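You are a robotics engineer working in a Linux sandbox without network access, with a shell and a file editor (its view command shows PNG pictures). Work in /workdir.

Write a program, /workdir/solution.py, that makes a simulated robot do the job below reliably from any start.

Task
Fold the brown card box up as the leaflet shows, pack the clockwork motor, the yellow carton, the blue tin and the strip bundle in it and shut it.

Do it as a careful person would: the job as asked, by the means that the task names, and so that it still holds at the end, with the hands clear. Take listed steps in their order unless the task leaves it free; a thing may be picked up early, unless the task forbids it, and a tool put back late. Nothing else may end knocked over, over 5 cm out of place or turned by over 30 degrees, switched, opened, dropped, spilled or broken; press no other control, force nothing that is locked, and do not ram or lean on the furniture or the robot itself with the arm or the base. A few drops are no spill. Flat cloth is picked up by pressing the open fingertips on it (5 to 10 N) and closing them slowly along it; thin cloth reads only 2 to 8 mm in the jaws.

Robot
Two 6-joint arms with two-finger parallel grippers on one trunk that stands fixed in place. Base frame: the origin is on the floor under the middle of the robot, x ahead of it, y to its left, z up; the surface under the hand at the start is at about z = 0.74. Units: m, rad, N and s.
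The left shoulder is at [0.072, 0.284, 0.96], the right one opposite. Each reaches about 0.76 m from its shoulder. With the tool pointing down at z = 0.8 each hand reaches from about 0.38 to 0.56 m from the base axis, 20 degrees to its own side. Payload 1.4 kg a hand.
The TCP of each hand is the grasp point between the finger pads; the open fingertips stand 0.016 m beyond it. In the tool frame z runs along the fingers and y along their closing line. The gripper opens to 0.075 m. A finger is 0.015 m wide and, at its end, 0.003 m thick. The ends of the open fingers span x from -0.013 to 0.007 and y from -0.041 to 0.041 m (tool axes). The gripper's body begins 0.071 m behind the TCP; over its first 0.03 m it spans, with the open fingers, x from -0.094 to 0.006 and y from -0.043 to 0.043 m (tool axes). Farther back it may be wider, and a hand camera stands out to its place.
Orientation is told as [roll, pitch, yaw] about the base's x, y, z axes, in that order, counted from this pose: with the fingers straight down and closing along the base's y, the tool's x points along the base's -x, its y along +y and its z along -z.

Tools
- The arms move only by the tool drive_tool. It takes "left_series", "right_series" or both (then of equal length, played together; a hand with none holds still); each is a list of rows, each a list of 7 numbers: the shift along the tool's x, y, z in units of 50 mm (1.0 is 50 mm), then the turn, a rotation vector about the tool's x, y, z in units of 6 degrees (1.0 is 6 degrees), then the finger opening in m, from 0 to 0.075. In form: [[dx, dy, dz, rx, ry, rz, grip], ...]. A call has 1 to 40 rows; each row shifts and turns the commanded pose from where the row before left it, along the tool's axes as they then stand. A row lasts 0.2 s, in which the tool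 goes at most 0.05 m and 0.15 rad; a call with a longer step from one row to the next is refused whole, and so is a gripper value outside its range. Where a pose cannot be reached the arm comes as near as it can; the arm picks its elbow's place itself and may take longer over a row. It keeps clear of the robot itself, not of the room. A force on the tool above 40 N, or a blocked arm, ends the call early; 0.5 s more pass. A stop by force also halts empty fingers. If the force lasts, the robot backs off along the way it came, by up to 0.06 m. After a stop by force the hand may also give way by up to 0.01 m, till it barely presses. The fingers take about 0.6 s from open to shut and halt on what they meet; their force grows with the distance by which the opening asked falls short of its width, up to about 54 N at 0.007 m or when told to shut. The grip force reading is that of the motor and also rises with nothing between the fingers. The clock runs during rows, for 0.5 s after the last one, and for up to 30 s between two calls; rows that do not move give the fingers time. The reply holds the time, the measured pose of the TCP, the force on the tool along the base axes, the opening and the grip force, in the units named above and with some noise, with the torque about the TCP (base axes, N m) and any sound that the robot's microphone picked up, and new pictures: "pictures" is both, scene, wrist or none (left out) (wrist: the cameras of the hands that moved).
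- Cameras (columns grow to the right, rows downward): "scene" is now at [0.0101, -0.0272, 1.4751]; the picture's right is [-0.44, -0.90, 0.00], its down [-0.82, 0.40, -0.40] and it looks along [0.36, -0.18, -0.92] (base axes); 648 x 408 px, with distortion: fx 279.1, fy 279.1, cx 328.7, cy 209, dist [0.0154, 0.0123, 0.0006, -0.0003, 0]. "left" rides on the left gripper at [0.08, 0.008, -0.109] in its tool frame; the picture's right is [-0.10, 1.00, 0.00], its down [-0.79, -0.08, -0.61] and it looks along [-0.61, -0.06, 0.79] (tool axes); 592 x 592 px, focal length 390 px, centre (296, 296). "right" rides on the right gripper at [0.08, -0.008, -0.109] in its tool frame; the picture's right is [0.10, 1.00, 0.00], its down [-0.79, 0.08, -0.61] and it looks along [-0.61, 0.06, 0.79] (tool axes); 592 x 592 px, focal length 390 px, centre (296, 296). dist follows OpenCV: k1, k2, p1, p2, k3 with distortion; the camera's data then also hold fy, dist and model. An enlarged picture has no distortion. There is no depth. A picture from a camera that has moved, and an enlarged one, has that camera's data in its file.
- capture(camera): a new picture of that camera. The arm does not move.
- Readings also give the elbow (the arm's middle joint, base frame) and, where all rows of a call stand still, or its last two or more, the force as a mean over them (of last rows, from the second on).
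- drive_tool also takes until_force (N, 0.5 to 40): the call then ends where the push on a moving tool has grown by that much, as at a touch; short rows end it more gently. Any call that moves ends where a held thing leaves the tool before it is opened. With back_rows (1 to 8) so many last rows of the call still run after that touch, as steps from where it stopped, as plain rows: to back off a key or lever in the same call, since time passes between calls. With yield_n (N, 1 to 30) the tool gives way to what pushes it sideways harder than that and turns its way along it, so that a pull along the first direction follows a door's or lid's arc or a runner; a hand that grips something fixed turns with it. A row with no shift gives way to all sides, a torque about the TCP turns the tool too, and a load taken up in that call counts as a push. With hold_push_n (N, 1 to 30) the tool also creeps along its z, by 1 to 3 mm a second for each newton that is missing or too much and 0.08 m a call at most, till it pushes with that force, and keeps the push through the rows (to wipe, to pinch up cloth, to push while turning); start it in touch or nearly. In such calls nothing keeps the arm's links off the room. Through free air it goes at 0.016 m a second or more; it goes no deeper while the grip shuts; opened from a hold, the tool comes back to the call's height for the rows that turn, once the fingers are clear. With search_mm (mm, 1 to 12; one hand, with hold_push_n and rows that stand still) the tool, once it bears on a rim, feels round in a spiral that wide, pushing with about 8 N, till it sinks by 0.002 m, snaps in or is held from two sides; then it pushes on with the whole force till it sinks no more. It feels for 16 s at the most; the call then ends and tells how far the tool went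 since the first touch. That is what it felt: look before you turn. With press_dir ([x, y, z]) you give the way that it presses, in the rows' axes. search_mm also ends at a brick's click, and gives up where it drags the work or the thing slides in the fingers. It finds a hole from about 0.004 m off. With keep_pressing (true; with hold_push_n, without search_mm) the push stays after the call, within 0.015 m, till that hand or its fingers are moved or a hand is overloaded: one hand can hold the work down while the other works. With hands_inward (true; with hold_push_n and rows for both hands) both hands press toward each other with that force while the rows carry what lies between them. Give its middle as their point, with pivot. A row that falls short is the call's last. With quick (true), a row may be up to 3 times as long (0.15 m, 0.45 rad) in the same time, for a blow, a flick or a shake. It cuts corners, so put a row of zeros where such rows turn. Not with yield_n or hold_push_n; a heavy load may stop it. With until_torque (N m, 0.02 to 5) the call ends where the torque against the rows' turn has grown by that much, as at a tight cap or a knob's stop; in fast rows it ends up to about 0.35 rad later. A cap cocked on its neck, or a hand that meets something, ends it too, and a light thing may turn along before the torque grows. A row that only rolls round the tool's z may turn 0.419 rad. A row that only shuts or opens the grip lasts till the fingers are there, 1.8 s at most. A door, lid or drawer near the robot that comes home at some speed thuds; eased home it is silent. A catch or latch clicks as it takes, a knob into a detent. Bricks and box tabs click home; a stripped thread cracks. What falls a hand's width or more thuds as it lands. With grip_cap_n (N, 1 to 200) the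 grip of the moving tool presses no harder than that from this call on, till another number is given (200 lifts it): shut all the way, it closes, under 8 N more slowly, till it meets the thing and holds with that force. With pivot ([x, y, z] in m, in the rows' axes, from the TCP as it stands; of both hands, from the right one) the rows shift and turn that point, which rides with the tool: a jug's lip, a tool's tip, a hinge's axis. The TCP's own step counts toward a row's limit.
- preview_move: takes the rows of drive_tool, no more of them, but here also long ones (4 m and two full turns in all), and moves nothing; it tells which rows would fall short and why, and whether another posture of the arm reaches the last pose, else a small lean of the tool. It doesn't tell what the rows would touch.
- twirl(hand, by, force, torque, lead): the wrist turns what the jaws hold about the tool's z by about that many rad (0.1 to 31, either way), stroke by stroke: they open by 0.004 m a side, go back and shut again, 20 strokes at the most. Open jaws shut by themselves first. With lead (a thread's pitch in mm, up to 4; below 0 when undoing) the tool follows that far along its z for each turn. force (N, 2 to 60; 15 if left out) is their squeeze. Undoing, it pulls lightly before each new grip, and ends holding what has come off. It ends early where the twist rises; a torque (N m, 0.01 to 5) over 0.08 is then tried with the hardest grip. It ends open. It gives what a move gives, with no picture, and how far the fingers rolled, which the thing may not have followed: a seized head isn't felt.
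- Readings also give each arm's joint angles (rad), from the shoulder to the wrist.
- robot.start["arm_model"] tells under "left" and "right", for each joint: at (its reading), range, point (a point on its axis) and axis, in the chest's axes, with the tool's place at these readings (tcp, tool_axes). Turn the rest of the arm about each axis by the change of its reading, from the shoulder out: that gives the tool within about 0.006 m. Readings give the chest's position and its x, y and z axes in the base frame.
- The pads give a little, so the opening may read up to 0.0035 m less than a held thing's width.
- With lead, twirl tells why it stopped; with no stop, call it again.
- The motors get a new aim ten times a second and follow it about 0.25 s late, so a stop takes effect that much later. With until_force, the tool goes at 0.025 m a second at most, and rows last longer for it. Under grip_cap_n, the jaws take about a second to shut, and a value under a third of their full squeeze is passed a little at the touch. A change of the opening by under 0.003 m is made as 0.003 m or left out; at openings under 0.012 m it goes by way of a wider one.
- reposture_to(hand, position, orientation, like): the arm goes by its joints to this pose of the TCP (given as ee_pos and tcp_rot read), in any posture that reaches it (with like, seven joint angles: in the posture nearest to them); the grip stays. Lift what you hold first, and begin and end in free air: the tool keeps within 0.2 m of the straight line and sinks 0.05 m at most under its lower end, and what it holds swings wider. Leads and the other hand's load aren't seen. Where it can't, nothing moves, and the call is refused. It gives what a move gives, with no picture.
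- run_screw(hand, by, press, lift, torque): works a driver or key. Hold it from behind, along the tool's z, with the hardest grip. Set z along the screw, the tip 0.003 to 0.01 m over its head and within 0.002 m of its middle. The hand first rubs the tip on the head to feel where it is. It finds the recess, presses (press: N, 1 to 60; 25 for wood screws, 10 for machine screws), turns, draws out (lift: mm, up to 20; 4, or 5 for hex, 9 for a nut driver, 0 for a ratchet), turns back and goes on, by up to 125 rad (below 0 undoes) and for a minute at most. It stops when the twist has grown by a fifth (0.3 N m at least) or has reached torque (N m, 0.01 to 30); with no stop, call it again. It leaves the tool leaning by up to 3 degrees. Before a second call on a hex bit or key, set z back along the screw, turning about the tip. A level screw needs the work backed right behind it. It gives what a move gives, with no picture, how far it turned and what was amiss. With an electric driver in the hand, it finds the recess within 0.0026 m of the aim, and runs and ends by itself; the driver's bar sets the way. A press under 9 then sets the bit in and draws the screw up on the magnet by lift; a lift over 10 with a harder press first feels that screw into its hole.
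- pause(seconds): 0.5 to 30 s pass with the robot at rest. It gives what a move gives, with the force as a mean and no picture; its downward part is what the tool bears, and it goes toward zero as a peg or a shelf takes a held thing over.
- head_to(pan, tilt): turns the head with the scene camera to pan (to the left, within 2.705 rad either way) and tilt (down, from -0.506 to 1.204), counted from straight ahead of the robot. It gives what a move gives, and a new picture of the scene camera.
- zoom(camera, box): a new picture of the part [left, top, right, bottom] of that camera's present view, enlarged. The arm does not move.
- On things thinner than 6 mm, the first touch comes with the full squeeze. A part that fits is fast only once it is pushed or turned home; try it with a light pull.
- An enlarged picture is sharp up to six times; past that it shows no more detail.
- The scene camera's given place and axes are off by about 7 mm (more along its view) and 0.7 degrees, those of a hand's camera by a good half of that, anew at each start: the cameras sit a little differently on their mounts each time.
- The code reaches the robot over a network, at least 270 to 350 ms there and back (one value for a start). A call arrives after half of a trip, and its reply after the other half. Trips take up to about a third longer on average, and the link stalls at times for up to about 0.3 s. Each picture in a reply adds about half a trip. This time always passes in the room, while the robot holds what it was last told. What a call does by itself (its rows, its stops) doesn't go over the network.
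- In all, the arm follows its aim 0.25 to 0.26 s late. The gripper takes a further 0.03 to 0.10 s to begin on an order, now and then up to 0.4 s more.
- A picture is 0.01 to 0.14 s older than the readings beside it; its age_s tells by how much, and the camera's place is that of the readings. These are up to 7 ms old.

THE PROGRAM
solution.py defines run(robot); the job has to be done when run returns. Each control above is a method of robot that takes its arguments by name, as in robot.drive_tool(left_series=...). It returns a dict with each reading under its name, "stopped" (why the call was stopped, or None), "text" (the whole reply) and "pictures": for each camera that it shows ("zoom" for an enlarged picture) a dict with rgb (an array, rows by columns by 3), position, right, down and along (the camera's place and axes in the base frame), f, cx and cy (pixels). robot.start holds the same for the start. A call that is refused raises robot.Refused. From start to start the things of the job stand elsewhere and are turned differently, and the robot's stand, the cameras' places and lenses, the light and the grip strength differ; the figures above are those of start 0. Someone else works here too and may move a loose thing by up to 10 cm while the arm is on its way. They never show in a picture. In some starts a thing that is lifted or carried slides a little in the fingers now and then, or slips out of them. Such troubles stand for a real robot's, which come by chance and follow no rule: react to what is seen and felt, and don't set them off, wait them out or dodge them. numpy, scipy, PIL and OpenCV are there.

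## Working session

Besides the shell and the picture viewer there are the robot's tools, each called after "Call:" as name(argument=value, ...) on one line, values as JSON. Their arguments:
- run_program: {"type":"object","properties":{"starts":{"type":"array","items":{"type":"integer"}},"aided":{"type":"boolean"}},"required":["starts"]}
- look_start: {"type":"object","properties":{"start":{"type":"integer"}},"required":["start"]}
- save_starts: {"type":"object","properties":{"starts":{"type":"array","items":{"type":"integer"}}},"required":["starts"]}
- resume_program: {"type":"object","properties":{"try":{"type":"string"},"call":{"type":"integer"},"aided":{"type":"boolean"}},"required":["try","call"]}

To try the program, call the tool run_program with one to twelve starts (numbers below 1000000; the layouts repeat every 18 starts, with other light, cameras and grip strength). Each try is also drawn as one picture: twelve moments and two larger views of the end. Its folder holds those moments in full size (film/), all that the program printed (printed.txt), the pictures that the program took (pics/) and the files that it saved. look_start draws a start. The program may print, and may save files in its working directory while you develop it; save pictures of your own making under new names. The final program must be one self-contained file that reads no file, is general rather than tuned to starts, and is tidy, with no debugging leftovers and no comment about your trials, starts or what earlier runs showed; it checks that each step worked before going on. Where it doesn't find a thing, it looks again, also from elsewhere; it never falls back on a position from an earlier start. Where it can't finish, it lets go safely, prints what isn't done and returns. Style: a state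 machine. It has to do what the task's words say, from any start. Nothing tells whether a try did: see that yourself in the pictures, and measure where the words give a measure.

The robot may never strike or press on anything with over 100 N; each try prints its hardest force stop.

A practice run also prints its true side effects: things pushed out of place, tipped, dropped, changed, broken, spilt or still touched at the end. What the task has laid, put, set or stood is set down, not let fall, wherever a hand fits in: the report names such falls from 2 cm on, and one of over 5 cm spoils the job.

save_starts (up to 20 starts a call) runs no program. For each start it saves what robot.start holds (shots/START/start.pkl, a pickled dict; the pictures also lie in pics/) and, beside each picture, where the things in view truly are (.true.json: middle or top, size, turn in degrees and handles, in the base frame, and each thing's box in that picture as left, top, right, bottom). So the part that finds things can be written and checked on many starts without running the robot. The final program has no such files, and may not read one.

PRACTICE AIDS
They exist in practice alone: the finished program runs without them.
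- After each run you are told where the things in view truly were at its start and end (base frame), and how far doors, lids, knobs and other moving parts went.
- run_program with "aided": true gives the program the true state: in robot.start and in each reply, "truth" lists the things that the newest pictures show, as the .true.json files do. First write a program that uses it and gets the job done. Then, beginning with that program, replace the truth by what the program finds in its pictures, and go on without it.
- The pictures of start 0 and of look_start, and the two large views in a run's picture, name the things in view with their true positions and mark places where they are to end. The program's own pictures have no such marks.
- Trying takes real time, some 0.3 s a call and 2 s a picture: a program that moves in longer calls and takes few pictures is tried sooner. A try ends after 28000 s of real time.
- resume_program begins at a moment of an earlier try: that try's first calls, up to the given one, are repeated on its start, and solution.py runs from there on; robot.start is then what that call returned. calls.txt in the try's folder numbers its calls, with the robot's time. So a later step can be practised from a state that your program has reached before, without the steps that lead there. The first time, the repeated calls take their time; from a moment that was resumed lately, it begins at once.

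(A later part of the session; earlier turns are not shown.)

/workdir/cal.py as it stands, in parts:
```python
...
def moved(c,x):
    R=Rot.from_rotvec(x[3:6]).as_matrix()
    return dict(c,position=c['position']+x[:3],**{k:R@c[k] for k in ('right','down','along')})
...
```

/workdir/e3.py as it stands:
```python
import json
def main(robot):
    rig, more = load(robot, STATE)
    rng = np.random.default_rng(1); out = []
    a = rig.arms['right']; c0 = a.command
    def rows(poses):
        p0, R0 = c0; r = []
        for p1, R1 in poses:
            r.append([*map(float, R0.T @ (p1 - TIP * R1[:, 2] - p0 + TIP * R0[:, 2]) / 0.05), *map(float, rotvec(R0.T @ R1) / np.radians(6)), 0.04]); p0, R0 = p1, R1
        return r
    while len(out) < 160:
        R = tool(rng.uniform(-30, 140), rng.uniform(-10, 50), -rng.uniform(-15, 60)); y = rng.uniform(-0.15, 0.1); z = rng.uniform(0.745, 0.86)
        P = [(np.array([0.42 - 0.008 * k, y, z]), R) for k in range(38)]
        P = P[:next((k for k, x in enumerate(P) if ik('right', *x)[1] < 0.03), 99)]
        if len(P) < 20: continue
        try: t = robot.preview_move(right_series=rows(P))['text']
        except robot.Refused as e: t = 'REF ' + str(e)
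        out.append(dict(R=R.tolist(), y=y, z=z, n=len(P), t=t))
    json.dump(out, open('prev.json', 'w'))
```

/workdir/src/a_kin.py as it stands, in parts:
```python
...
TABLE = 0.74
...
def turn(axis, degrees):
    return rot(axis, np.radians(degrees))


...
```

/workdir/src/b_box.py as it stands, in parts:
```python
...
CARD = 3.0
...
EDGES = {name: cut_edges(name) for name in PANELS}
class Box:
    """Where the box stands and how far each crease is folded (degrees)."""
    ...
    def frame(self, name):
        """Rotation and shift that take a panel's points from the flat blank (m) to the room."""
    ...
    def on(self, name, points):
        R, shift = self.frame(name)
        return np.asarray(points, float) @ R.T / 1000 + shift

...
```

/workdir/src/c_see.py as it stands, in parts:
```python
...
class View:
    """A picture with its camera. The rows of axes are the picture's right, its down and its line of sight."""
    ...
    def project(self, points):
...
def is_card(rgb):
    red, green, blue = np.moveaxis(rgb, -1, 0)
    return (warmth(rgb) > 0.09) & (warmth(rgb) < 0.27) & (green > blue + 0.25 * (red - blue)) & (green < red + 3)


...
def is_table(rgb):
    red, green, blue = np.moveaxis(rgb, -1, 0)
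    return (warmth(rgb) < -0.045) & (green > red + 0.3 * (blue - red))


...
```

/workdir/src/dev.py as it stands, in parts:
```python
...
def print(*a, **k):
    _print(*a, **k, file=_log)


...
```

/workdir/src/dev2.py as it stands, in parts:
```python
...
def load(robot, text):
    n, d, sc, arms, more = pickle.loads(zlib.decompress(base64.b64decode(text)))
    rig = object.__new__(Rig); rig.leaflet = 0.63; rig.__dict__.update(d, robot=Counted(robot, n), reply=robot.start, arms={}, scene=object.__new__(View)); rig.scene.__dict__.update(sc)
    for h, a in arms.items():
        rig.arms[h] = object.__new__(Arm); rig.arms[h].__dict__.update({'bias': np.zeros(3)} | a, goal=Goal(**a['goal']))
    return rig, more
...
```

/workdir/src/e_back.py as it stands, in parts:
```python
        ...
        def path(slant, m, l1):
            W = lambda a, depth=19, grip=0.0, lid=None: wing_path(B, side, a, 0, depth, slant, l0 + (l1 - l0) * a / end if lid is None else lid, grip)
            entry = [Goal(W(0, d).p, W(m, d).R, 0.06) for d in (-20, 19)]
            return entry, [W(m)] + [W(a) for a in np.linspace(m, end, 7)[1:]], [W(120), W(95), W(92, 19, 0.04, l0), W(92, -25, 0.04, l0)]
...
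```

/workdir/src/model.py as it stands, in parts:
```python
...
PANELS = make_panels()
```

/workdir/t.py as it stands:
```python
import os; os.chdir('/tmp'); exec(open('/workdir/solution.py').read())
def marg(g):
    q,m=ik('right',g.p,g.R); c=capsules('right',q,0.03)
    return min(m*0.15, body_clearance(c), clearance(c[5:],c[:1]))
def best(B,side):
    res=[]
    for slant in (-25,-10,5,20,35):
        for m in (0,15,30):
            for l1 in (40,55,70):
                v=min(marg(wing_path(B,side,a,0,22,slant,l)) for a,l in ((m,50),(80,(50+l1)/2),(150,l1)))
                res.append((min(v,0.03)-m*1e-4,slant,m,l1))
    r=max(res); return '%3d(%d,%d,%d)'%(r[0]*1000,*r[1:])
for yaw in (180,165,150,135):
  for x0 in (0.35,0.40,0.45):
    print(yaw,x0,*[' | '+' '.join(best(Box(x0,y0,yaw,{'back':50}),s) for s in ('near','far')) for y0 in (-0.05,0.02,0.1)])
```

View /workdir/pics/a.png

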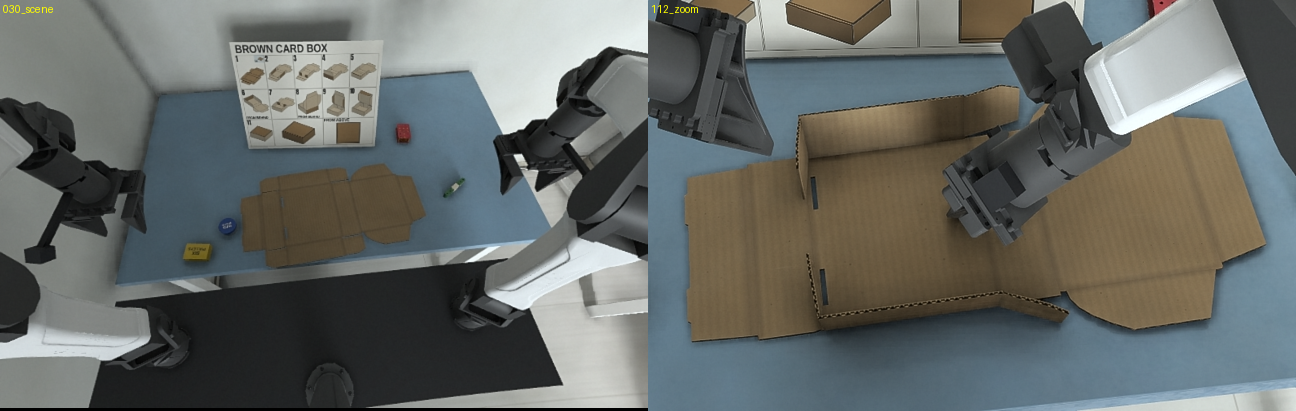

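```bash
cd /workdir && for r in 034 035; do echo "--- $r"; sed -n '/^def main/,/^def run/p' runs/${r}_start5/solution.py | cut -c1-260; cat runs/${r}_start5/log.txt | cut -c1-170; done; cat e1.py
```

```text
--- 034
def main(robot):
    rig, more = load(robot, STATE)
    B = Box(*rig.pose); snap(rig, B)
    hold = GG(B, -120, 0, 3, B.tool(-90, 25, 10), 0, (0, 0, -15))
    g = 0.04; y = 20
    R = lambda t, l=28: B.tool(90, -l, t)
    rig.move({'left': [above(hold, 0.08), above(hold, 0.01)], 'right': [pad(B, 156, y, 80, R(8), g, X), pad(B, 156, y, 10, R(8), g, X)]})
    rig.touch_down({'left': hold, 'right': pad(B, 156, y, 0, R(8), g, X)})
    rig.move({'right': [pad(B, 156, y, -2, R(8), g, X), pad(B, 141, y, -2.5, R(8), g, X), pad(B, 145, y, -2.5, R(8), g, X, (-6, 0, -1))], 'left': [hold, hold, hold.but(force=B.R @ [2, 0, -15])]}, pace=0.006); show(rig, B)
    def lift(a, t, d, N, l=28, f=None, g=g):
        c, s = cs(a); f = min(1.5, a * 0.07 + 0.3) if f is None else f
        p = B.local(B.at(-91.5 + 238 * c, y, 238 * s) + d / 1000 * R(t, 0)[:, 2])
        return pad(B, *p, R(t, l), g, X, N * np.array([-c, 0, -s]) + f * np.array([-s, 0, c]))
    for aa in ((4, 9), (15, 22), (30, 38), (45,), (52,)):
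        rig.move({'right': [lift(a, 8, 0, min(11, 7 + a / 6)) for a in aa]}, pace=0.02); show(rig, B)
    rig.move({'right': [lift(a, 8, 0, 4, f=0) for a in (40, 30, 20)]}, pace=0.025); show(rig, B)
    rig.move({'right': [pad(B, 150, y, 60, R(10), g, X), pad(B, 160, y, 30, R(12), 0.06, X)], 'left': [hold]}, pace=0.02); show(rig, B)
    snap(rig, B, ['right']); save(rig, 'set')
    g = 0.06
    rig.move({'right': [pad(B, 156, y, -1, R(12), g, X), pad(B, 141, y, -1, R(12), g, X), pad(B, 143, y, -1, R(12), g, X, (-4, 0, 0))]}, pace=0.01); show(rig, B)
    for k in ((8, 25, 5, 4, 28), (15, 45, 10, 4, 25), (22, 50, 28, 1, 25), (32, 52, 30, 0, 25), (42, 48, 32, 0, 25), (55, 35, 32, 0, 25)):
        rig.move({'right': [lift(*k, g=g)]}, pace=0.02); show(rig, B)
    rig.move({'right': [lift(55, 35, 32, 0, 25, g=0)]}, rest=2); show(rig, B)
    snap(rig, B, ['right']); save(rig, 'up')

def run(robot):
   touch left 2.1 2.1 [ 1.4 -1.  -4.3]
   touch right 3.2 3.2 [  3.3   4.6 -13.7]
81 l[-120 7 8]e[-0 2 3]F[3 -0 -16] r[127 19 4]e[2 4 1]F[-7 -1 -4]o39.6 | -1 -0 -0
83 l[-120 7 8]e[-0 2 3]F[3 -0 -16] r[126 21 37]e[2 5 -5]F[-8 0 2]o39.6 | -2 -0 -0/8 FS8 NS3 BW2
85 l[-121 6 8]e[-1 2 3]F[3 -0 -16] r[112 23 88]e[2 7 -6]F[-10 0 -1]o39.6 | -7 -0 -0/19 FS19 NS8 BW5
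86 l[-121 6 8]e[-1 2 3]F[3 -0 -16] r[45 26 151]e[-32 11 -0]F[-4 -0 -2]o38.7 | -1 1 -0/3 FS3
87 l[-121 6 8]e[-1 2 3]F[3 -0 -16] r[9 27 171]e[-48 12 -3]F[0 0 0]o38.7 | -1 1 -0/3 FS3
88 l[-121 6 8]e[-1 2 3]F[3 -0 -16] r[-4 31 179]e[-40 16 -14]F[0 -0 0]o38.7 | -1 1 -0/3 FS3
91 l[-121 6 8]e[-1 2 3]F[3 -0 -16] r[86 15 95]e[-27 -1 8]F[-0 -0 -0]o38.7 | -1 1 -0/3 FS3
93 l[-120 6 8]e[-1 1 3]F[0 -0 -16] r[130 17 39]e[-2 1 0]F[0 0 0]o60.3 | -1 1 -0/3 FS3
== set call 38
97 l[-121 5 8]e[-1 1 3]F[0 -0 -16] r[115 17 8]e[0 2 0]F[-5 -0 -1]o60.9 | -1 1 -0/2 FS2
98 l[-121 5 8]e[-2 1 3]F[0 -0 -16] r[113 17 41]e[-3 2 -2]F[-2 1 4]o60.6 | -2 1 -0/9 FS9 BW2
100 l[-121 5 8]e[-2 1 3]F[0 -0 -16] r[104 17 81]e[-8 1 4]F[0 1 3]o60.6 | -6 -0 -0/17 FS17 NS2 FW2 BW5
101 l[-121 5 8]e[-2 1 3]F[0 -0 -16] r[94 15 90]e[4 -1 -5]F[-2 0 2]o60.6 | -7 -0 -0/20 FS20 NS2 FW2 BW6
102 l[-122 5 8]e[-2 1 3]F[0 -0 -16] r[71 15 130]e[1 -1 -2]F[0 1 2]o60.6 | -14 0 -0/31 FS30 NS4 FW2 BW9
104 l[-122 5 8]e[-2 1 3]F[0 -0 -16] r[46 15 155]e[3 -0 -7]F[1 1 3]o60.6 | -23 -0 -0/40 FS39 NS4 FW2 BW13
105 l[-121 5 9]e[-2 1 3]F[0 0 -16] r[9 15 181]e[6 0 -7]F[-2 0 2]o60.6 | -37 0 -0/52 FS51 NS4 BW20
107 l[-121 5 9]e[-2 1 4]F[0 0 -16] r[31 15 165]e[3 -1 -5]F[-2 1 2]o2.1 | -38 0 -0/53 FS52 NS4 BW20
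== up call 48
--- 035
def main(robot):
    rig, more = load(robot, STATE)
    B = Box(*rig.pose); snap(rig, B); y = 20
    def grasp(a, b, g=0.0, r=23, f=(0, 0, 0), l=25):
        c, s = cs(a); c2, s2 = cs(a + b)
        return GG(B, -91.5 + 183 * c + r * c2, y, 1.5 + 183 * s + r * s2, B.tool(90, -l, 90 - a - b), g, f)
    L = rig.arms['left'].goal
    rig.move({'left': [above(L, 0.005), above(L, 0.05).but(p=B.at(-120, -60, 70)), parked(rig, 'left').but(grip=0.0)], 'right': [grasp(50, 6), grasp(42, 15), None]}); show(rig, B)
    for a, b in ((25, 45), (8, 75), (0, 100), (0, 120), (0, 129)):
        rig.move({'right': [grasp(a, b, f=(0, 0, -2))]}, pace=0.025); show(rig, B, ['right'])
    snap(rig, B)
    rig.move({'right': [grasp(0, 110), grasp(0, 80), grasp(0, 80, 0.03), grasp(0, 80, 0.03, 80)]}, pace=0.025); show(rig, B, ['right'])
    save(rig, 'near')
    B = truth(rig).folded({}); th0 = B.angles['far']
    hold = GG(B, -15, 45, 3, B.tool(90, -30, 0), 0, (0, 0, -18))
    y = -20; t = 10
    def push(a, f=5.0, gap=0):
        c, s = cs(a); R = B.tool(-90, 25, t); w = cs(t + 7)
        if a < 95 + t: x, z = -91.5 - 55.3 * c - 1.5 * s - 14 * w[1] - 3, 1.5 + 55.3 * s - 1.5 * c - 14 * w[0]
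        else: x, z = -91.5 - 42 * c - 4.5 * s, 1.5 + 42 * s - 1.5 * c
        d = np.array([cs(min(90 - a, 20))[0], 0, cs(min(90 - a, 20))[1]])
        return GG(B, x - gap, y, max(z, 3), R, 0, f * d / (d @ [s, 0, c]))
    rig.move({'right': [above(hold, 0.08), above(hold, 0.01), hold], 'left': [above(push(th0, 0, 12), 0.08), push(th0, 0, 12), None]}); show(rig, B)
    H = hold.but(force=B.R @ [-3, 0, -18])
    for aa in ((th0, 30, 40), (50, 60), (75, 90), (105, 120), (138,)):
        rig.move({'left': [push(a, min(5.5, (a - th0) * 0.2)) for a in aa], 'right': [H]}, pace=0.015); show(rig, B)
    rig.move({'left': [push(110, 2), push(80, 0), push(70, 0, 10), above(push(70, 0, 10), 0.05)], 'right': [hold]}, pace=0.025); show(rig, B)
    snap(rig, B); rig.pose = truth(rig).pose; save(rig, 'sides')

def run(robot):
114 l[113 -403 198]e[1 1 -2]F[-0 -0 1] r[50 12 151]e[-8 -4 6]F[2 1 1]o2.1 | -33 -1 -0/42 FS32 NS13 BW10 LID2
115 r[75 12 103]e[-8 -4 0]F[3 2 1]o2.1 | -16 0 -0/25 FS27 NS42 BW7
117 r[86 12 52]e[-7 -3 -0]F[2 1 1]o2.1 | -8 1 -0/8 FS27 NS73 BW4
118 r[80 13 26]e[-7 -2 -1]F[1 1 -1]o2.1 | -7 1 -0/1 FS27 NS98 NBE-2 BW3
120 r[73 14 22]e[-6 -2 -1]F[1 0 -2]o2.1 | -7 0 0 FS26 NS118 NBE-3 BW2
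121 r[68 14 19]e[-8 -1 -2]F[1 0 -2]o2.1 | -8 -1 1 FS26 NS127 NBE-3 BW2
125 r[104 17 80]e[-2 2 -3]F[1 0 2]o30.0 | -5 3 -0 FS26 NS67 BW3
== near call 57
   !! ik left 14 21 [ 0.48  1.33  0.24  1.22  1.28 -0.98] -0.17
130 l[-161 -16 13]e[-1 -1 -0]F[0 -0 0] r[-10 47 6]e[5 6 0]F[-0 -0 -20] | 0 0 0 FS26 NS67 BW3
133 l[-139 -16 22]e[2 -0 -3]F[3 -0 2] r[-8 47 5]e[7 6 -0]F[-3 -0 -20] | 0 0 0 FS41 NS67 BW3
   !! gap 0 3 0.005 rail1 j5
CUT None ['left hand out of reach, approached as far as the arm can: row 2 (row 2: the arm would meet the other arm; short by 0.01 m and 0.017 rad)']
  File "solution.py", line 831, in run     main(robot)   File "solution.py", line 824, in main     rig.move({'left': [push(a, min(5.5, (a - th0) * 0.2)) for a in aa], 'ri
def main(robot):
    rig = Rig(Counted(robot))
    B = survey(rig)
    rig.gauge = (true_box(robot.start).pose, B.pose)
    C = Box(np.clip(rig.edge + 0.15, 0.36, 0.44), 0.03, 180)
    slide_blank(rig, B, C)
    rig.move({h: [parked(rig, h)] for h in HANDS}, pictures='scene')
    show(rig, C)
    rig.pose = truth(rig).pose
    save(rig, 'flat')
```

```bash
cd /workdir && for r in 044 048 051; do echo "--- $r"; cat runs/${r}_start5/log.txt | cut -c1-170; done; sed -n '/^def main/,/^def run/p' runs/051_start5/solution.py | cut -c1-260;  sed -n '/^def main/,/^def run/p' runs/050_start5/solution.py | cut -c1-260; cat runs/050_start5/log.txt | cut -c1-170
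```

```text
--- 044
   choose [-40, 30, 5, 90] 20 16
   choose [-15, 45, 45, 0, 130] 16 57
131 l[-160 -38 14]e[-1 -2 0]F[0 0 -0] r[-8 48 7]e[4 5 2]F[-1 -2 -22] | 0 0 0 FS26 NS67 BW3
136 l[-66 -38 31]e[-3 -2 -2]F[4 0 -3] r[-8 47 7]e[3 5 1]F[-4 -1 -22] | -0 -0 0 FS136 NS67 FFE-3 FBE-3 BW2
143 l[-63 -38 26]e[-6 2 -0]F[9 -1 -12] r[-9 47 7]e[3 5 2]F[-4 -1 -22] | -0 -0 0 FS148 NS67 FFE-34 FBE-33 BW2
   lag [np.float64(134.0), np.float64(90.0)]
146 l[-118 -41 82]e[1 -1 -7]F[0 -0 2] r[-7 45 7]e[4 3 2]F[-1 -1 -19] | -0 -0 0 FS87 NS67 FFE-15 FBE-15 BW2
   choose [-25, 30, 15, 90] 20 7
152 l[73 -27 35]e[5 -2 -3]F[-3 0 -2] r[-7 46 7]e[4 3 2]F[-1 -1 -19] | -0 0 -0 FS87 NS126 FFE-15 FBE-15 NBE-3 BW2
158 l[60 -26 24]e[4 -1 -2]F[-7 -1 -13] r[-8 46 7]e[4 3 2]F[-1 -1 -19] | -1 0 -0 FS87 NS152 FFE-15 NFE-49 FBE-15 NBE-49 BW2
   lag [np.float64(48.0), np.float64(98.0)]
161 l[114 -26 89]e[-0 -1 -1]F[0 -0 1] r[-8 45 7]e[4 3 2]F[-1 -1 -19] | -1 -0 -0 FS87 NS87 FFE-15 NFE-23 FBE-15 NBE-23 BW2
== push_far_side call 67
   choose [30, 0, 90] 20 8
169 l[80 -109 26]e[32 -40 -4]F[-3 9 -9] | -0 0 0/2 FS87 NS110 FFE-15 NFE24 FW-7 WT5 FBE-15 NBE-23 BW3
171 l[64 -114 88]e[1 2 -1]F[-0 -1 1] | -0 0 0 FS87 NS88 FFE-15 NFE3 FBE-15 NBE-23 BW3
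   choose [30, 0, 90] 20 8
179 l[-81 -88 39]e[-33 -19 9]F[3 5 -1] | -0 0 0/1 FS106 NS88 FFE20 NFE3 FW-4 WT2 FBE-15 NBE-23 BW3 LID-2
181 l[-63 -119 84]e[0 -3 -6]F[0 0 2] | -1 -0 1 FS87 NS88 NFE3 FBE-15 NBE-23 BW3 LID-2
== fold_ears call 74
   touch left -0.6 1.5 [ 0.1 -0.7 -4. ]
193 l[-3 -149 50]e[2 16 -1]F[-0 7 -1]o40.5 | 0 0 0 FS87 NS83 NFE3 WT31 IW26 FBE-15 NBE-23 BW3 LID-2
195 l[-4 -192 20]e[1 -2 -3]F[-0 0 1]o39.9 | 0 0 0 FS87 NS83 NFE3 WT13 IW10 FBE-15 NBE-23 BW3 LID-2
== start_front call 80
202 l[-6 -162 26]e[-1 -1 1]F[-0 1 -1]o2.1 | -0 -0 -0 FS87 NS82 NFE3 FW2 WT23 IW20 FBE-15 NBE-23 BW3 LID-2
206 l[-6 -110 115]e[-1 -38 27]F[0 6 -6]o2.7 | -2 5 -0/21 FS120 NS111 NFE-2 WT32 IW62 FBE-31 NBE-38 BW22 LID-2
209 l[-4 -110 132]e[1 -1 -3]F[0 -0 1]o40.5 r[-9 47 8]e[1 4 2]F[-1 -1 -19] | -2 1 -0 FS87 NS88 WT18 IW30 FBE-15 NBE-23 BW4
== raise_front call 85
214 l[-4 -144 81]e[1 5 0]F[0 -0 1]o60.0 | 0 0 0 FS87 NS88 WT18 IW30 FBE-15 NBE-23 BW4
216 l[-5 -103 93]e[-1 12 4]F[0 -0 0]o60.0 | 0 0 0 FS87 NS88 WT18 IW30 FBE-15 NBE-23 BW4
217 l[-4 -77 83]e[1 11 1]F[0 0 0]o60.0 | -0 -0 0 FS87 NS88 WT18 IW30 FBE-15 NBE-23 BW4
219 l[3 -81 59]e[7 -7 -10]F[-0 0 -0]o60.0 | -0 -0 0 FS87 NS88 WT18 IW30 FBE-15 NBE-23 BW4
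220 l[7 -87 40]e[11 -15 -14]F[-0 0 -0]o60.0 | -0 -0 0 FS87 NS88 WT18 IW30 FBE-15 NBE-23 BW4
222 l[10 -97 25]e[15 -24 -18]F[0 0 -0]o60.0 | -0 -0 0 FS87 NS88 WT18 IW30 FBE-15 NBE-23 BW4
224 l[13 -106 12]e[18 -31 -20]F[-0 -0 0]o54.0 | -0 -0 0 FS87 NS88 WT18 IW30 FBE-15 NBE-23 BW4
== over call 94
226 l[5 -86 10]e[10 -8 -15]F[0 0 2]o40.5 | -0 -0 0 FS87 NS88 WT18 IW30 FBE-15 NBE-23 BW4
228 l[5 -86 11]e[9 -8 -14]F[0 0 2]o20.4 | -0 -0 0 FS87 NS88 WT18 IW30 FBE-15 NBE-23 BW4
230 l[4 -86 12]e[9 -8 -14]F[0 0 1] | -0 -0 0 FS87 NS88 WT18 IW30 FBE-15 NBE-23 BW4
232 l[-6 -175 124]e[-1 0 -2]F[0 -0 1]o30.0 r[-7 46 7]e[1 3 2]F[-1 -1 -19] | -0 -0 0 FS87 NS88 WT18 IW30 FBE-15 NBE-23 BW4
== roll_front call 99
242 (np.float64(71.0), np.float64(0.18)) l[-26 -190 18]e[4 -4 -5]F[-0 0 1] | -0 0 0 FS87 NS88 WT17 IW26 FBE-15 NBE-23 BW4
246 (np.float64(77.0), np.float64(0.198)) l[-25 -188 18]e[5 -3 -5]F[-0 0 1] | -0 0 0 FS87 NS88 WT17 IW27 FBE-15 NBE-23 BW4
250 (np.float64(92.0), np.float64(0.238)) l[-25 -189 16]e[5 -3 -6]F[-0 0 2] | -0 0 0 FS87 NS88 WT18 IW28 FBE-15 NBE-23 BW4
255 (np.float64(107.0), np.float64(0.29)) l[-27 -189 18]e[3 -3 -5]F[-0 0 1] | -0 0 0 FS87 NS88 WT18 IW28 FBE-15 NBE-23 BW4
--- 048
   choose [45, 10, 90] 15 9
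167 l[62 -116 17]e[-4 3 4]F[-1 1 -1] | -0 -0 0 FS87 NS88 FFE-15 NFE44 FBE-15 NBE-23 BW2
174 l[65 -40 14]e[6 1 0]F[-0 1 -2] | -0 -0 0 FS87 NS78 FFE-15 NFE149 FBE-15 NBE-23 BW2
176 l[48 -103 92]e[1 -2 -2]F[0 -0 0] | -0 -0 0 FS87 NS78 FFE-15 NFE86 FBE-15 NBE-23 BW2
   choose [45, 10, 30] 16 13
182 l[-62 -117 11]e[4 2 -3]F[1 0 1] | -0 -0 0 FS85 NS78 FFE41 NFE86 FBE-15 NBE-23 BW2
189 l[-65 -43 18]e[-8 -1 4]F[-1 1 -1] | -0 -0 0 FS76 NS78 FFE147 NFE86 FBE-15 NBE-23 BW2
192 l[-46 -101 90]e[1 -2 -4]F[0 -0 1] | -0 -0 0 FS76 NS78 FFE84 NFE86 FBE-15 NBE-23 BW2
== fold_ears call 77
   choose [-25, 30, 15, 90] 20 7
198 l[-99 -27 40]e[-5 -2 -5]F[5 -1 2] | 1 -0 1 FS92 NS78 FFE84 NFE86 FBE-15 NBE-23 BW2
200 l[-114 -24 99]e[2 1 -3]F[0 -0 1] | 1 -0 1 FS87 NS78 FFE84 NFE86 FBE-15 NBE-23 BW2
   choose [-25, 30, 15, 90] 20 7
206 l[96 -27 44]e[5 -2 -0]F[-4 1 -2] | 1 -0 1 FS87 NS92 FFE84 NFE86 FBE-15 NBE-23 BW2
208 l[112 -27 99]e[2 -2 -4]F[0 -1 2] | 0 -0 1 FS87 NS88 FFE84 NFE86 FBE-15 NBE-23 BW2
== true_sides call 84
   touch left -0.4 1.7 [ 0.1 -0.7 -4.1]
221 l[-3 -143 59]e[2 16 -2]F[-0 6 -1]o40.5 | 0 0 0 FS87 NS88 FFE84 NFE86 FW5 WT44 IW15 FBE-15 NBE-23 BW2
223 l[-4 -192 20]e[1 -2 -3]F[-0 0 1]o39.9 | 0 0 0 FS87 NS88 FFE84 NFE86 WT19 FBE-15 NBE-23 BW2
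== start_front call 90
229 l[-7 -161 28]e[-2 -0 3]F[-0 1 -1]o2.1 | -0 -0 -0 FS87 NS88 FFE84 NFE86 FW3 WT34 IW8 FBE-15 NBE-23 BW2
233 l[-6 -70 90]e[-1 2 2]F[0 2 -0]o2.1 | -1 -1 -1 FS86 NS87 FFE89 NFE89 FW85 WT25 IW3 FBE-15 NBE-23 BW2
236 l[-4 -110 132]e[1 -2 -3]F[0 0 1]o39.9 r[-8 45 7]e[2 1 2]F[-1 -0 -18] | -1 -1 -1 FS86 NS87 FFE85 NFE86 FW40 WT20 FBE-15 NBE-23 BW2
== raise_front call 95
241 l[-3 -147 81]e[2 1 0]F[-0 1 -0]o59.7 | -0 0 -0 FS85 NS87 FFE85 NFE86 FW58 WT22 IW2 FBE-15 NBE-23 BW2
243 l[-3 -110 90]e[2 4 2]F[-0 1 -0]o59.4 | -0 0 -0 FS85 NS87 FFE88 NFE88 FW79 WT25 IW2 FBE-15 NBE-23 BW2
244 l[-4 -83 85]e[1 5 3]F[-0 1 -2]o59.4 | -0 0 -0 FS85 NS87 FFE92 NFE90 FW90 WT35 IW7 FBE-15 NBE-23 BW2
246 l[-5 -71 73]e[0 3 4]F[-0 -0 -4]o59.7 | -0 0 -0 FS85 NS87 FFE94 NFE92 FW90 WT58 IW12 FBE-15 NBE-23 BW2
248 l[-5 -69 56]e[-1 3 2]F[-0 -1 -4]o59.7 | -0 0 -0 FS88 NS88 FFE95 NFE91 FW89 WT83 IW12 FBE-15 NBE-23 BW2
249 l[-6 -73 44]e[-1 -0 1]F[0 -2 -5]o59.7 | -0 0 -0 FS90 NS90 FFE90 NFE90 FW88 WT97 IW22 FBE-15 NBE-23 BW2
251 l[-6 -79 32]e[-1 -3 1]F[0 -3 -6]o54.0 | -0 0 -0 FS90 NS90 FFE90 NFE90 FW89 WT97 IW47 FBE-15 NBE-23 BW2
== over call 104
253 l[-6 -70 28]e[-1 8 3]F[-0 -1 -4]o39.9 | -0 0 -0 FS90 NS90 FFE90 NFE90 FW89 WT97 IW47 FBE-15 NBE-23 BW2
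CUT stopped in row 2 (left hand): the held thing left the tool; the commanded pose is now the measured one []
  File "solution.py", line 1032, in main     step(rig, now(rig)); snap(rig, now(rig)); save(rig, step.__name__)   File "solution.py", line 930, in roll_front     rig.move
--- 051
282 l[1 -76 73]e[1 0 3]F[-0 -0 -1] | 0 0 0 FS89 NS89 FFE90 NFE90 FW90 WT77 IW102 FBE-15 NBE-23 BW2
284 l[2 -76 60]e[2 -0 2]F[-0 -0 -5] | 0 0 0 FS89 NS89 FFE90 NFE90 FW90 WT81 IW98 FBE-15 NBE-23 BW2
   # heard: click, click
286 l[2 -76 61]e[2 -0 3]F[0 -0 -11] | 0 0 0 FS89 NS89 FFE90 NFE90 FW90 WT81 IW98 FBE-15 NBE-23 BW2
288 l[2 -76 61]e[2 0 3]F[0 -0 -19] | 0 0 0 FS89 NS89 FFE90 NFE90 FW90 WT86 IW94 FBE-15 NBE-23 BW2
290 l[4 -78 57]e[4 -2 -1]F[1 -1 -28] | 0 0 0 FS89 NS89 FFE90 NFE90 FW90 WT90 IW90 FBE-15 NBE-23 BW2
t: 289.5
left_ee_pos: [0.4078, 0.0726, 0.8069]
left_tcp_rot: [-0.045, 0.035, -1.473]
left_ft_force: [-0.6, -0.4, 29.0]
left_mean force: [-0.35, -0.15, 29.56]
left_wrist_torque: [-0.03, -0.14, 0.02]
left_opening: 0.0
left_grasp_force: 38.6
left_joint angles: [0.654, 0.864, 0.0, 1.293, 1.04, 1.566, -0.819]
left_elbow: [0.2348, 0.1658, 1.131]
right_ee_pos: [0.4241, -0.0726, 0.7494]
right_tcp_rot: [-0.489, -0.569, 2.423]
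right_ft_force: [-0.6, -0.6, 19.3]
right_mean force: [-1.01, -0.58, 18.89]
right_wrist_torque: [0.19, -0.02, 0.0]
right_opening: 0.0
right_grasp_force: 38.4
right_joint angles: [0.389, 0.702, 0.0, 1.984, 0.183, 0.883, -1.789]
right_elbow: [0.2359, -0.2281, 1.162]
left joints allow a turn about the tool's z of: [1.222, -2.967]
chest position: [-0.0006, 0.0, 0.9601]
chest axes: [[1.0, 0.0, 0.0007], [0.0, 1.0, 0.0], [-0.0007, 0.0, 1.0]]
head pan, tilt: [-0.098, 1.101] ['stopped', 'text', 't', 'left_ee_pos', 'left_tcp_rot', 'left_ft_force', 'left_mean force', 'left_wrist_torque', 'left_opening', 'left_gra
293 l[2 -76 86]e[2 -0 -4]F[0 0 1] | -0 -0 0 FS89 NS89 FFE90 NFE90 FW90 WT90 IW90 FBE-15 NBE-23 BW2
== locked call 127
[{'name': 'brown card box', 'centre': [0.419, -0.012, 0.741], 'size': [0.183, 0.163, 0.003], 'yaw': -178.0, 'tilt': 0, 'foot_top_z': [0.74, 0.743]}, {'name': 'brown card 
def main(robot):
    rig, more = load(robot, STATE); B = Box(*rig.pose); snap(rig, B)
    P = lambda z, F: finger(B, 'left', (0, -76, z), 0, 0, 90, force=(0, 0, -F))
    def go(*G, **k):
        rig.move({'left': list(G)}, **dict(pace=0.012, rest=2) | k); show(rig, B, ['left'])
    go(P(110, 0), P(70, 0), pace=0.03)
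    for F in (4, 10, 18, 28): go(P(58, F))
    log(rig.reply['text'], list(rig.reply))
    go(P(60, 0), P(90, 0))
    snap(rig, B, ['left']); now(rig); save(rig, 'locked')
    log([t for t in rig.robot.truth if 'inner' in t['name'] or 'inside' in t['name'] or t['name'] == 'brown card box'])

def run(robot):
def main(robot):
    rig, more = load(robot, STATE); B = Box(*rig.pose); snap(rig, B)
    P = lambda y, z, lean, g, F=(0, 0, 0): front_goal(B, y, z, lean, g, F, Y)
    def go(*G, **k):
        rig.move({'left': list(G)}, **dict(pace=0.012, rest=2) | k); show(rig, B, ['left'], tag='%.0f' % rig.reply['left_grasp_force'])
    go(P(-56, 16, 0, 0.04, (0, 0, -3)))
    go(P(-62, 10, 0, 0.028, (0, 0, -1)))
    go(P(-66, 6, 0, 0.021, (0, 0, 0)))
    go(P(-70, 4, 0, 0.015, (0, 0, 0)))
    go(P(-76, 4, 0, 0.0, (0, 0, 0)))
    snap(rig, B, ['left'])
    go(P(-76, 4, 0, 0.0, (0, 0, 6)))
    go(P(-76, 4, 0, 0.0, (0, -6, 0)))
    go(P(-76, 4, 0, 0.0, (0, 6, 0)))
    go(P(-76, 4, 0, 0.0, (0, 0, -10)))
    rig.move({'left': [P(-63, 26, 0, 0.03), P(-63, 100, 0, 0.03), P(-160, 130, 20, 0.03)]}, pace=0.02); show(rig, B)
    snap(rig, B); now(rig); save(rig, 'locked')

def run(robot):
254 1 l[-6 -67 21]e[-1 9 3]F[-0 -1 -4]o39.9 | 0 0 0 FS90 NS90 FFE90 NFE90 FW89 WT97 IW50 FBE-15 NBE-23 BW2
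256 1 l[-6 -68 18]e[-1 8 7]F[-1 -1 -3]o27.9 | 0 0 0 FS90 NS90 FFE90 NFE90 FW89 WT94 IW62 FBE-15 NBE-23 BW2
258 11 l[-5 -69 18]e[-0 8 11]F[-1 -0 -4]o22.2 | 0 0 0 FS90 NS90 FFE90 NFE90 FW89 WT92 IW70 FBE-15 NBE-23 BW2
260 27 l[-5 -70 19]e[0 8 14]F[-2 -0 -5]o17.7 | -0 0 0 FS89 NS90 FFE90 NFE90 FW90 WT79 IW88 FBE-15 NBE-23 BW2
261 50 l[-5 -75 18]e[0 1 13]F[-2 1 -6]o8.7 | -0 0 0 FS88 NS88 FFE90 NFE90 FW90 WT72 IW108 FBE-15 NBE-23 BW2
264 50 l[-4 -75 18]e[1 1 13]F[-2 1 0]o8.7 | -0 -0 0 FS88 NS88 FFE90 NFE90 FW90 WT72 IW108 FBE-15 NBE-23 BW2
267 50 l[-8 -75 19]e[-3 1 14]F[-1 -5 -6]o8.4 | -0 -0 0 FS88 NS88 FFE90 NFE90 FW90 WT73 IW108 FBE-15 NBE-23 BW2
270 50 l[-3 -76 18]e[2 0 13]F[-2 7 -6]o8.4 | -0 -0 0 FS88 NS88 FFE90 NFE90 FW90 WT73 IW108 FBE-15 NBE-23 BW2
273 50 l[-7 -74 20]e[-2 2 14]F[-1 1 -16]o8.4 | -0 -0 0 FS88 NS88 FFE90 NFE90 FW90 WT73 IW107 FBE-15 NBE-23 BW2
276 l[-5 -175 123]e[-0 -0 -3]F[0 -0 1]o30.0 r[-7 45 8]e[2 1 2]F[-1 -0 -18] | -0 -0 0 FS89 NS89 FFE90 NFE90 FW90 WT76 IW103 FBE-15 NBE-23 BW2
== locked call 118
```

```bash
cd /workdir && mkdir -p old && cp -r src old/src_ctx6 && rm src/kin.py src/dev.py src/model.py && mv cal.py e1.py e3.py fitcol.py geo.py mk.sh s?.py t.py top.py old/ && cat > src/c2_fit.py <<'E'
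# ---------------------------------------------------------------- measuring the box

SLABS = {name: np.array([(x, y, z) for x, y in panel[3] if y > -199 for z in (0, CARD)]) for name, panel in PANELS.items()}
FLUTES = {name: (np.c_[points, np.full(len(points), CARD / 2)][abs(normals[:, 0]) > 0.5], normals[abs(normals[:, 0]) > 0.5] @ np.eye(2, 3))
          for name, (points, normals) in EDGES.items()}


def shape_of(angles):
    """The panels' corners, and points and normals of the cut edges that show their flutes, in the box's axes (m)."""
    box = Box(0, 0, 0, angles)
    corners, points, normals = [], [], []
    for name in PANELS:
        R, shift = box.frame(name)
        corners.append(SLABS[name] @ R.T / 1000 + shift)
        points.append(FLUTES[name][0] @ R.T / 1000 + shift)
        normals.append(FLUTES[name][1] @ R.T)
    return np.vstack(corners), np.cumsum([len(c) for c in corners])[:-1], np.vstack(points), np.vstack(normals)


class Sight:
    """What one picture says about the box: where card is, where it is not, and where cut edges are."""

    def __init__(self, view, hidden):
        self.view = view
        self.scale = view.focal[0] / np.linalg.norm(view.position - [0.4, 0, TABLE]) / 1000
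        rgb = cv2.GaussianBlur(view.rgb, (0, 0), 0.7)
        closed = cv2.morphologyEx(rgb, cv2.MORPH_CLOSE, np.ones((int(2.5 * self.scale) * 2 + 3,) * 2, np.uint8))
        near_card = is_card(closed)
        dark = (1 - rgb.sum(-1) / (closed.sum(-1) + 1)) * near_card
        table = is_table(rgb)
        self.fill = np.where(is_card(rgb) | (dark > 0.3) & ~table, 1.0, np.where(table, -1.0, np.where(hidden, 0.0, -0.4))).astype(np.float32)
        self.cut = cv2.GaussianBlur(np.clip(dark - 0.1, 0, 0.4).astype(np.float32), (0, 0), 1.6 * self.scale)

    def covered(self, shape, pose):
        pixels = self.view.project(shape[0] @ turn(Z, pose[2]).T + [*pose[:2], 0])
        mask = np.zeros(self.fill.shape, np.uint8)
        for corners in np.split(np.clip(np.round((pixels - 0.5) * 16), -1e5, 1e5).astype(np.int32), shape[1]):
            cv2.fillConvexPoly(mask, cv2.convexHull(corners), 1, shift=4)
        return mask

    def score(self, shape, pose):
        """How well a box of this shape at this pose explains the picture, in square mm."""
        R = turn(Z, pose[2])
        points = shape[2] @ R.T + [*pose[:2], 0]
        towards = self.view.position - points
        facing = np.clip(3 * (towards * (shape[3] @ R.T)).sum(1) / np.linalg.norm(towards, axis=1), 0, 1)
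        at = (self.view.project(points) - 0.5).astype(np.float32)[None]
        edges = cv2.remap(self.cut, at[..., 0], at[..., 1], cv2.INTER_LINEAR)[0] @ facing
        return float(np.vdot(self.fill, self.covered(shape, pose).astype(np.float32))) / self.scale ** 2 + 80 * edges

    def misfit(self, box):
        """The share of the box's outline that lies on table, or that has card just outside it."""
        mask = self.covered(shape_of(box.angles), box.pose)
        near, far = (np.ones((int(k * self.scale) * 2 + 1,) * 2, np.uint8) for k in (4, 10))
        inner, outer = cv2.erode(mask, near) > cv2.erode(mask, far), cv2.dilate(mask, far) > cv2.dilate(mask, near)
        return ((self.fill[inner] == -1).sum() + (self.fill[outer] == 1).sum()) / (np.abs(self.fill[inner]) == 1).sum().clip(1)

    def search(self, box, reach=0.12, spin=32):
        """The best pose on a wide grid round the one given."""
        shape, steps = shape_of(box.angles), np.arange(-reach, reach + 0.001, 0.015)
        poses = [box.pose + (dx, dy, da) for dx in steps for dy in steps for da in range(-spin, spin + 1, 8)]
        return Box(*max(poses, key=lambda pose: self.score(shape, pose)), box.angles)

    def fit(self, box, ranges):
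        """Settles the box's pose, and the angles of the creases named in ranges within these."""
        pose, angles = box.pose.copy(), dict(box.angles)

        def merit(change):
            return self.score(shape_of(angles | change), pose) - 0.4 * sum(abs(a - box.angles[name]) for name, a in change.items())

        for shift, reach, step in ((0.008, 180, 3), (0.004, 180, 3), (0.002, 9, 1.5), (0.001, 3, 1), (0.0005, 1, 0.5)):
            shape = shape_of(angles)
            best = self.score(shape, pose)
            while True:
                tries = [pose + sign * change for change in np.diag([shift, shift, shift * 300]) for sign in (1, -1)]
                scores = [self.score(shape, other) for other in tries]
                if max(scores) <= best:
                    break
                best, pose = max(scores), tries[int(np.argmax(scores))]
            for name, (low, high) in ranges.items():
                values = np.arange(max(low, angles[name] - reach), min(high, angles[name] + reach) + 0.01, step)
                changes = [{name: a} for a in [angles[name], *values]]
                if name == 'back' and 'lid' in ranges:
                    changes += [{name: a, 'lid': angles['lid'] + k * (angles[name] - a)} for a in values for k in (1, 1.3)]
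                angles |= max(changes, key=merit)
        return Box(*pose, angles)
E
cat > lib.py <<'E'
import pickle, json, glob, os, zlib, base64, time
for f in ('a_kin','b_box','c_see','c2_fit'): exec(open('/workdir/src/%s.py'%f).read())
np.set_printoptions(precision=3,suppress=True,linewidth=200)
def start(s): return pickle.load(open('/workdir/shots/%d/start.pkl'%s,'rb'))
def pic(path):
    d=json.load(open(path.replace('.png','.json'))); d['rgb']=cv2.imread(path)[...,::-1]; return d
def write(name,img): cv2.imwrite('/workdir/pics/'+name,np.clip(img,0,255).astype(np.uint8)[...,::-1])
def state(run,name): return pickle.loads(zlib.decompress(base64.b64decode(open(glob.glob('/workdir/runs/%s*/state_%s.txt'%(run,name))[0]).read())))
def overlay(view,box):
    im=np.ascontiguousarray(np.clip(view.rgb*1.4,0,255).astype(np.uint8))
    for n,p in PANELS.items():
        px=view.project(box.on(n,np.c_[np.array(p[3],float),np.full(len(p[3]),1.5)]))
        cv2.polylines(im,[np.round((px-.5)*16).astype(np.int32)],True,(255,0,255),1,cv2.LINE_AA,4)
    return im
E
cat > t1.py <<'E'
exec(open('lib.py').read())
S={k:87 for k in('near','far')}; E={'near front ear':85,'far front ear':85}; BE={'near back ear':-20,'far back ear':-15}
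T={k:90 for k in('near','far','near front ear','far front ear','front','top','inner','near back ear','far back ear')}
cases=[('048','fold_ears','112',S|E|BE,{'near':(50,110),'far':(50,110),'near front ear':(-30,120),'far front ear':(-30,120)}),
('048','raise_front','133',S|E|BE|{'front':50,'top':15},{'front':(0,90),'top':(0,60),'near back ear':(-40,20),'far back ear':(-40,20)}),
('058','away','229',T|{'back':15,'lid':15,'near wing':80,'far wing':80},{'back':(0,70),'lid':(0,60),'near wing':(0,110),'far wing':(0,110),'flap':(-20,110),'near back ear':(-40,120),'far back ear':(-40,120)}),
('058','away','244',T|{'back':25,'lid':25,'near wing':80,'far wing':80,'flap':70},{'back':(0,70),'lid':(0,60),'near wing':(0,110),'far wing':(0,110),'flap':(-20,110)})]
ims=[]
for run,st,n,ang,rg in cases:
    _,d,_,_,_=state(run,st); v=View(pic(glob.glob(f'runs/{run}*/pics/{n}_zoom.png')[0]),d['gain']['scene']).moved(d['scene_change'])
    t=time.time(); s=Sight(v,np.ones(v.rgb.shape[:2],bool)); b=s.fit(Box(*(d['pose']+(0.006,-0.005,2)),ang),rg)
    print(run,n,'%.1fs'%(time.time()-t),(b.pose-d['pose'])*[1000,1000,1],{k:round(float(b.angles[k])) for k in rg},round(s.misfit(b),3),v.size,round(s.scale,2))
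    ims.append(cv2.resize(overlay(v,b),(648,408)))
write('a.png',np.vstack([np.hstack(ims[:2]),np.hstack(ims[2:])]))
E
python3 t1.py
```

```text
048 112 0.4s [ 2.  -1.   0.2] {'near': 66, 'far': 80, 'near front ear': 0, 'far front ear': 82} 0.002 [648 411] 1.06
048 133 0.3s [ 0.5 -1.   0.5] {'front': 44, 'top': 14, 'near back ear': -24, 'far back ear': -15} 0.0 [648 411] 1.06
058 229 0.8s [ 7.5  23.5   6.35] {'back': 2, 'lid': 37, 'near wing': 55, 'far wing': 0, 'flap': 4, 'near back ear': -12, 'far back ear': 32} 0.127 [648 411] 1.23
058 244 0.6s [-2.5  -6.   -2.95] {'back': 5, 'lid': 22, 'near wing': 85, 'far wing': 94, 'flap': 102} 0.064 [648 411] 1.23
```

View /workdir/pics/a.png

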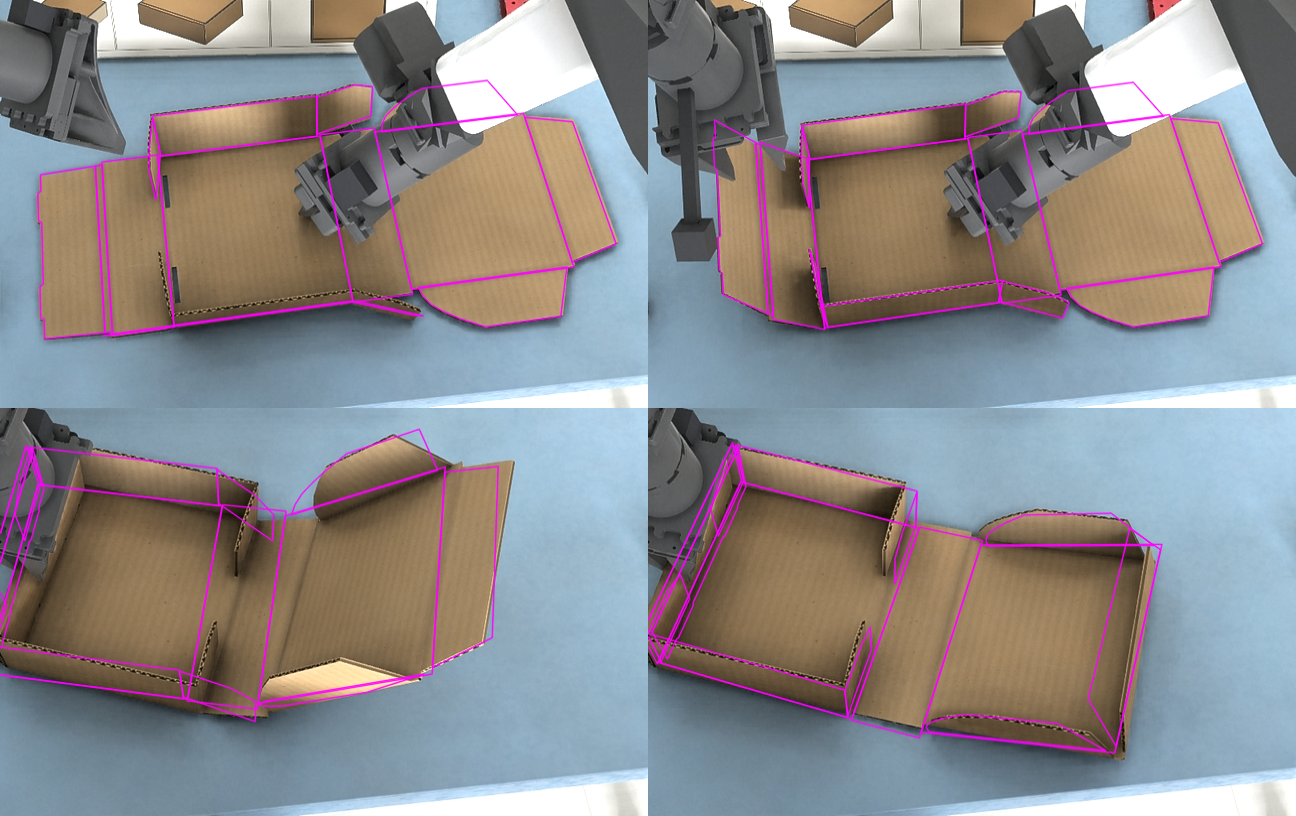

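```bash
cd /workdir && python3 - <<'E'
s=open('src/c2_fit.py').read()
a=s.index("    def fit(self")
s=s[:a]+'''    def fit(self, box, groups):
        """Settles the box's pose and some of its angles. A group gives the ranges of creases that are tried together."""
        names = [name for group in groups for name in group]
        low, high = np.array([(-9, 9), (-9, 9), (-999, 999)] + [span for group in groups for span in group.values()]).T
        first = np.r_[box.pose, [box.angles[name] for name in names]]
        units = np.r_[0.001, 0.001, 0.3, np.ones(len(names))]
        known = {}

        def as_box(values):
            return Box(*values[:3], box.angles | dict(zip(names, values[3:])))

        def merit(values):
            key = tuple(values[3:])
            if key not in known:
                known[key] = shape_of(as_box(values).angles)
            return self.score(known[key], values[:3]) - 0.5 * np.abs((values - first) / units).sum()

        def climb(values, axes, steps):
            best = merit(values)
            for step in steps:
                while True:
                    start = values
                    for way in np.diag(units * step)[axes]:
                        for other in np.clip([values + way, values - way], low, high):
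                            if (score := merit(other)) > best:
                                best, values = score, other
                    if values is start:
                        break
                    while (score := merit(other := np.clip(2 * values - start, low, high))) > best:
                        best, start, values = score, values, other
            return values

        def scan(values, group):
            axes = [3 + names.index(name) for name in group]
            grid = np.stack(np.meshgrid(*[np.arange(low[k], high[k] + 1, 2 * len(axes)) for k in axes]), -1).reshape(-1, len(axes))
            tries = np.tile(values, (len(grid) + 1, 1))
            tries[1:, axes] = grid
            return max(tries, key=merit)

        values = climb(first, slice(None), (4,))
        for steps in ((4, 2), (2, 1, 0.5)):
            for group in groups:
                values = scan(values, group)
            values = climb(values, slice(None), steps)
        return as_box(values)
'''
open('src/c2_fit.py','w').write(s)
s=open('t1.py').read()
s=s.replace("{'near':(50,110),'far':(50,110),'near front ear':(-30,120),'far front ear':(-30,120)}","[{'near':(68,96),'near front ear':(-30,120)},{'far':(68,96),'far front ear':(-30,120)}]")
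s=s.replace("{'front':(0,90),'top':(0,60),'near back ear':(-40,20),'far back ear':(-40,20)}","[{'front':(0,90),'top':(0,60)},{'near back ear':(-40,20)},{'far back ear':(-40,20)}]")
s=s.replace("{'back':(0,70),'lid':(0,60),'near wing':(0,110),'far wing':(0,110),'flap':(-20,110)","[{'back':(0,70),'lid':(0,60)},{'near wing':(0,110)},{'far wing':(0,110)},{'flap':(-20,110)}").replace("},'near back ear':(-40,120),'far back ear':(-40,120)})","},{'near back ear':(-40,120)},{'far back ear':(-40,120)}])").replace("(-20,110)}})]","(-20,110)}])]")
s=s.replace("for k in rg}","for g in rg for k in g}")
open('t1.py','w').write(s)
E
python3 t1.py
```

```text
048 112 1.2s [ 1.   -0.5   0.35] {'near': 77, 'near front ear': 85, 'far': 78, 'far front ear': 84} 0.0 [648 411] 1.06
048 133 0.8s [ 0.5 -1.   0.5] {'front': 44, 'top': 16, 'near back ear': -24, 'far back ear': -15} 0.0 [648 411] 1.06
058 229 1.3s [0.5  2.   1.25] {'back': 23, 'lid': 23, 'near wing': 88, 'far wing': 83, 'flap': 14, 'near back ear': 90, 'far back ear': 89} 0.007 [648 411] 1.23
058 244 1.1s [ 0.5  -0.5  -1.45] {'back': 11, 'lid': 3, 'near wing': 82, 'far wing': 93, 'flap': 86} 0.001 [648 411] 1.23
```

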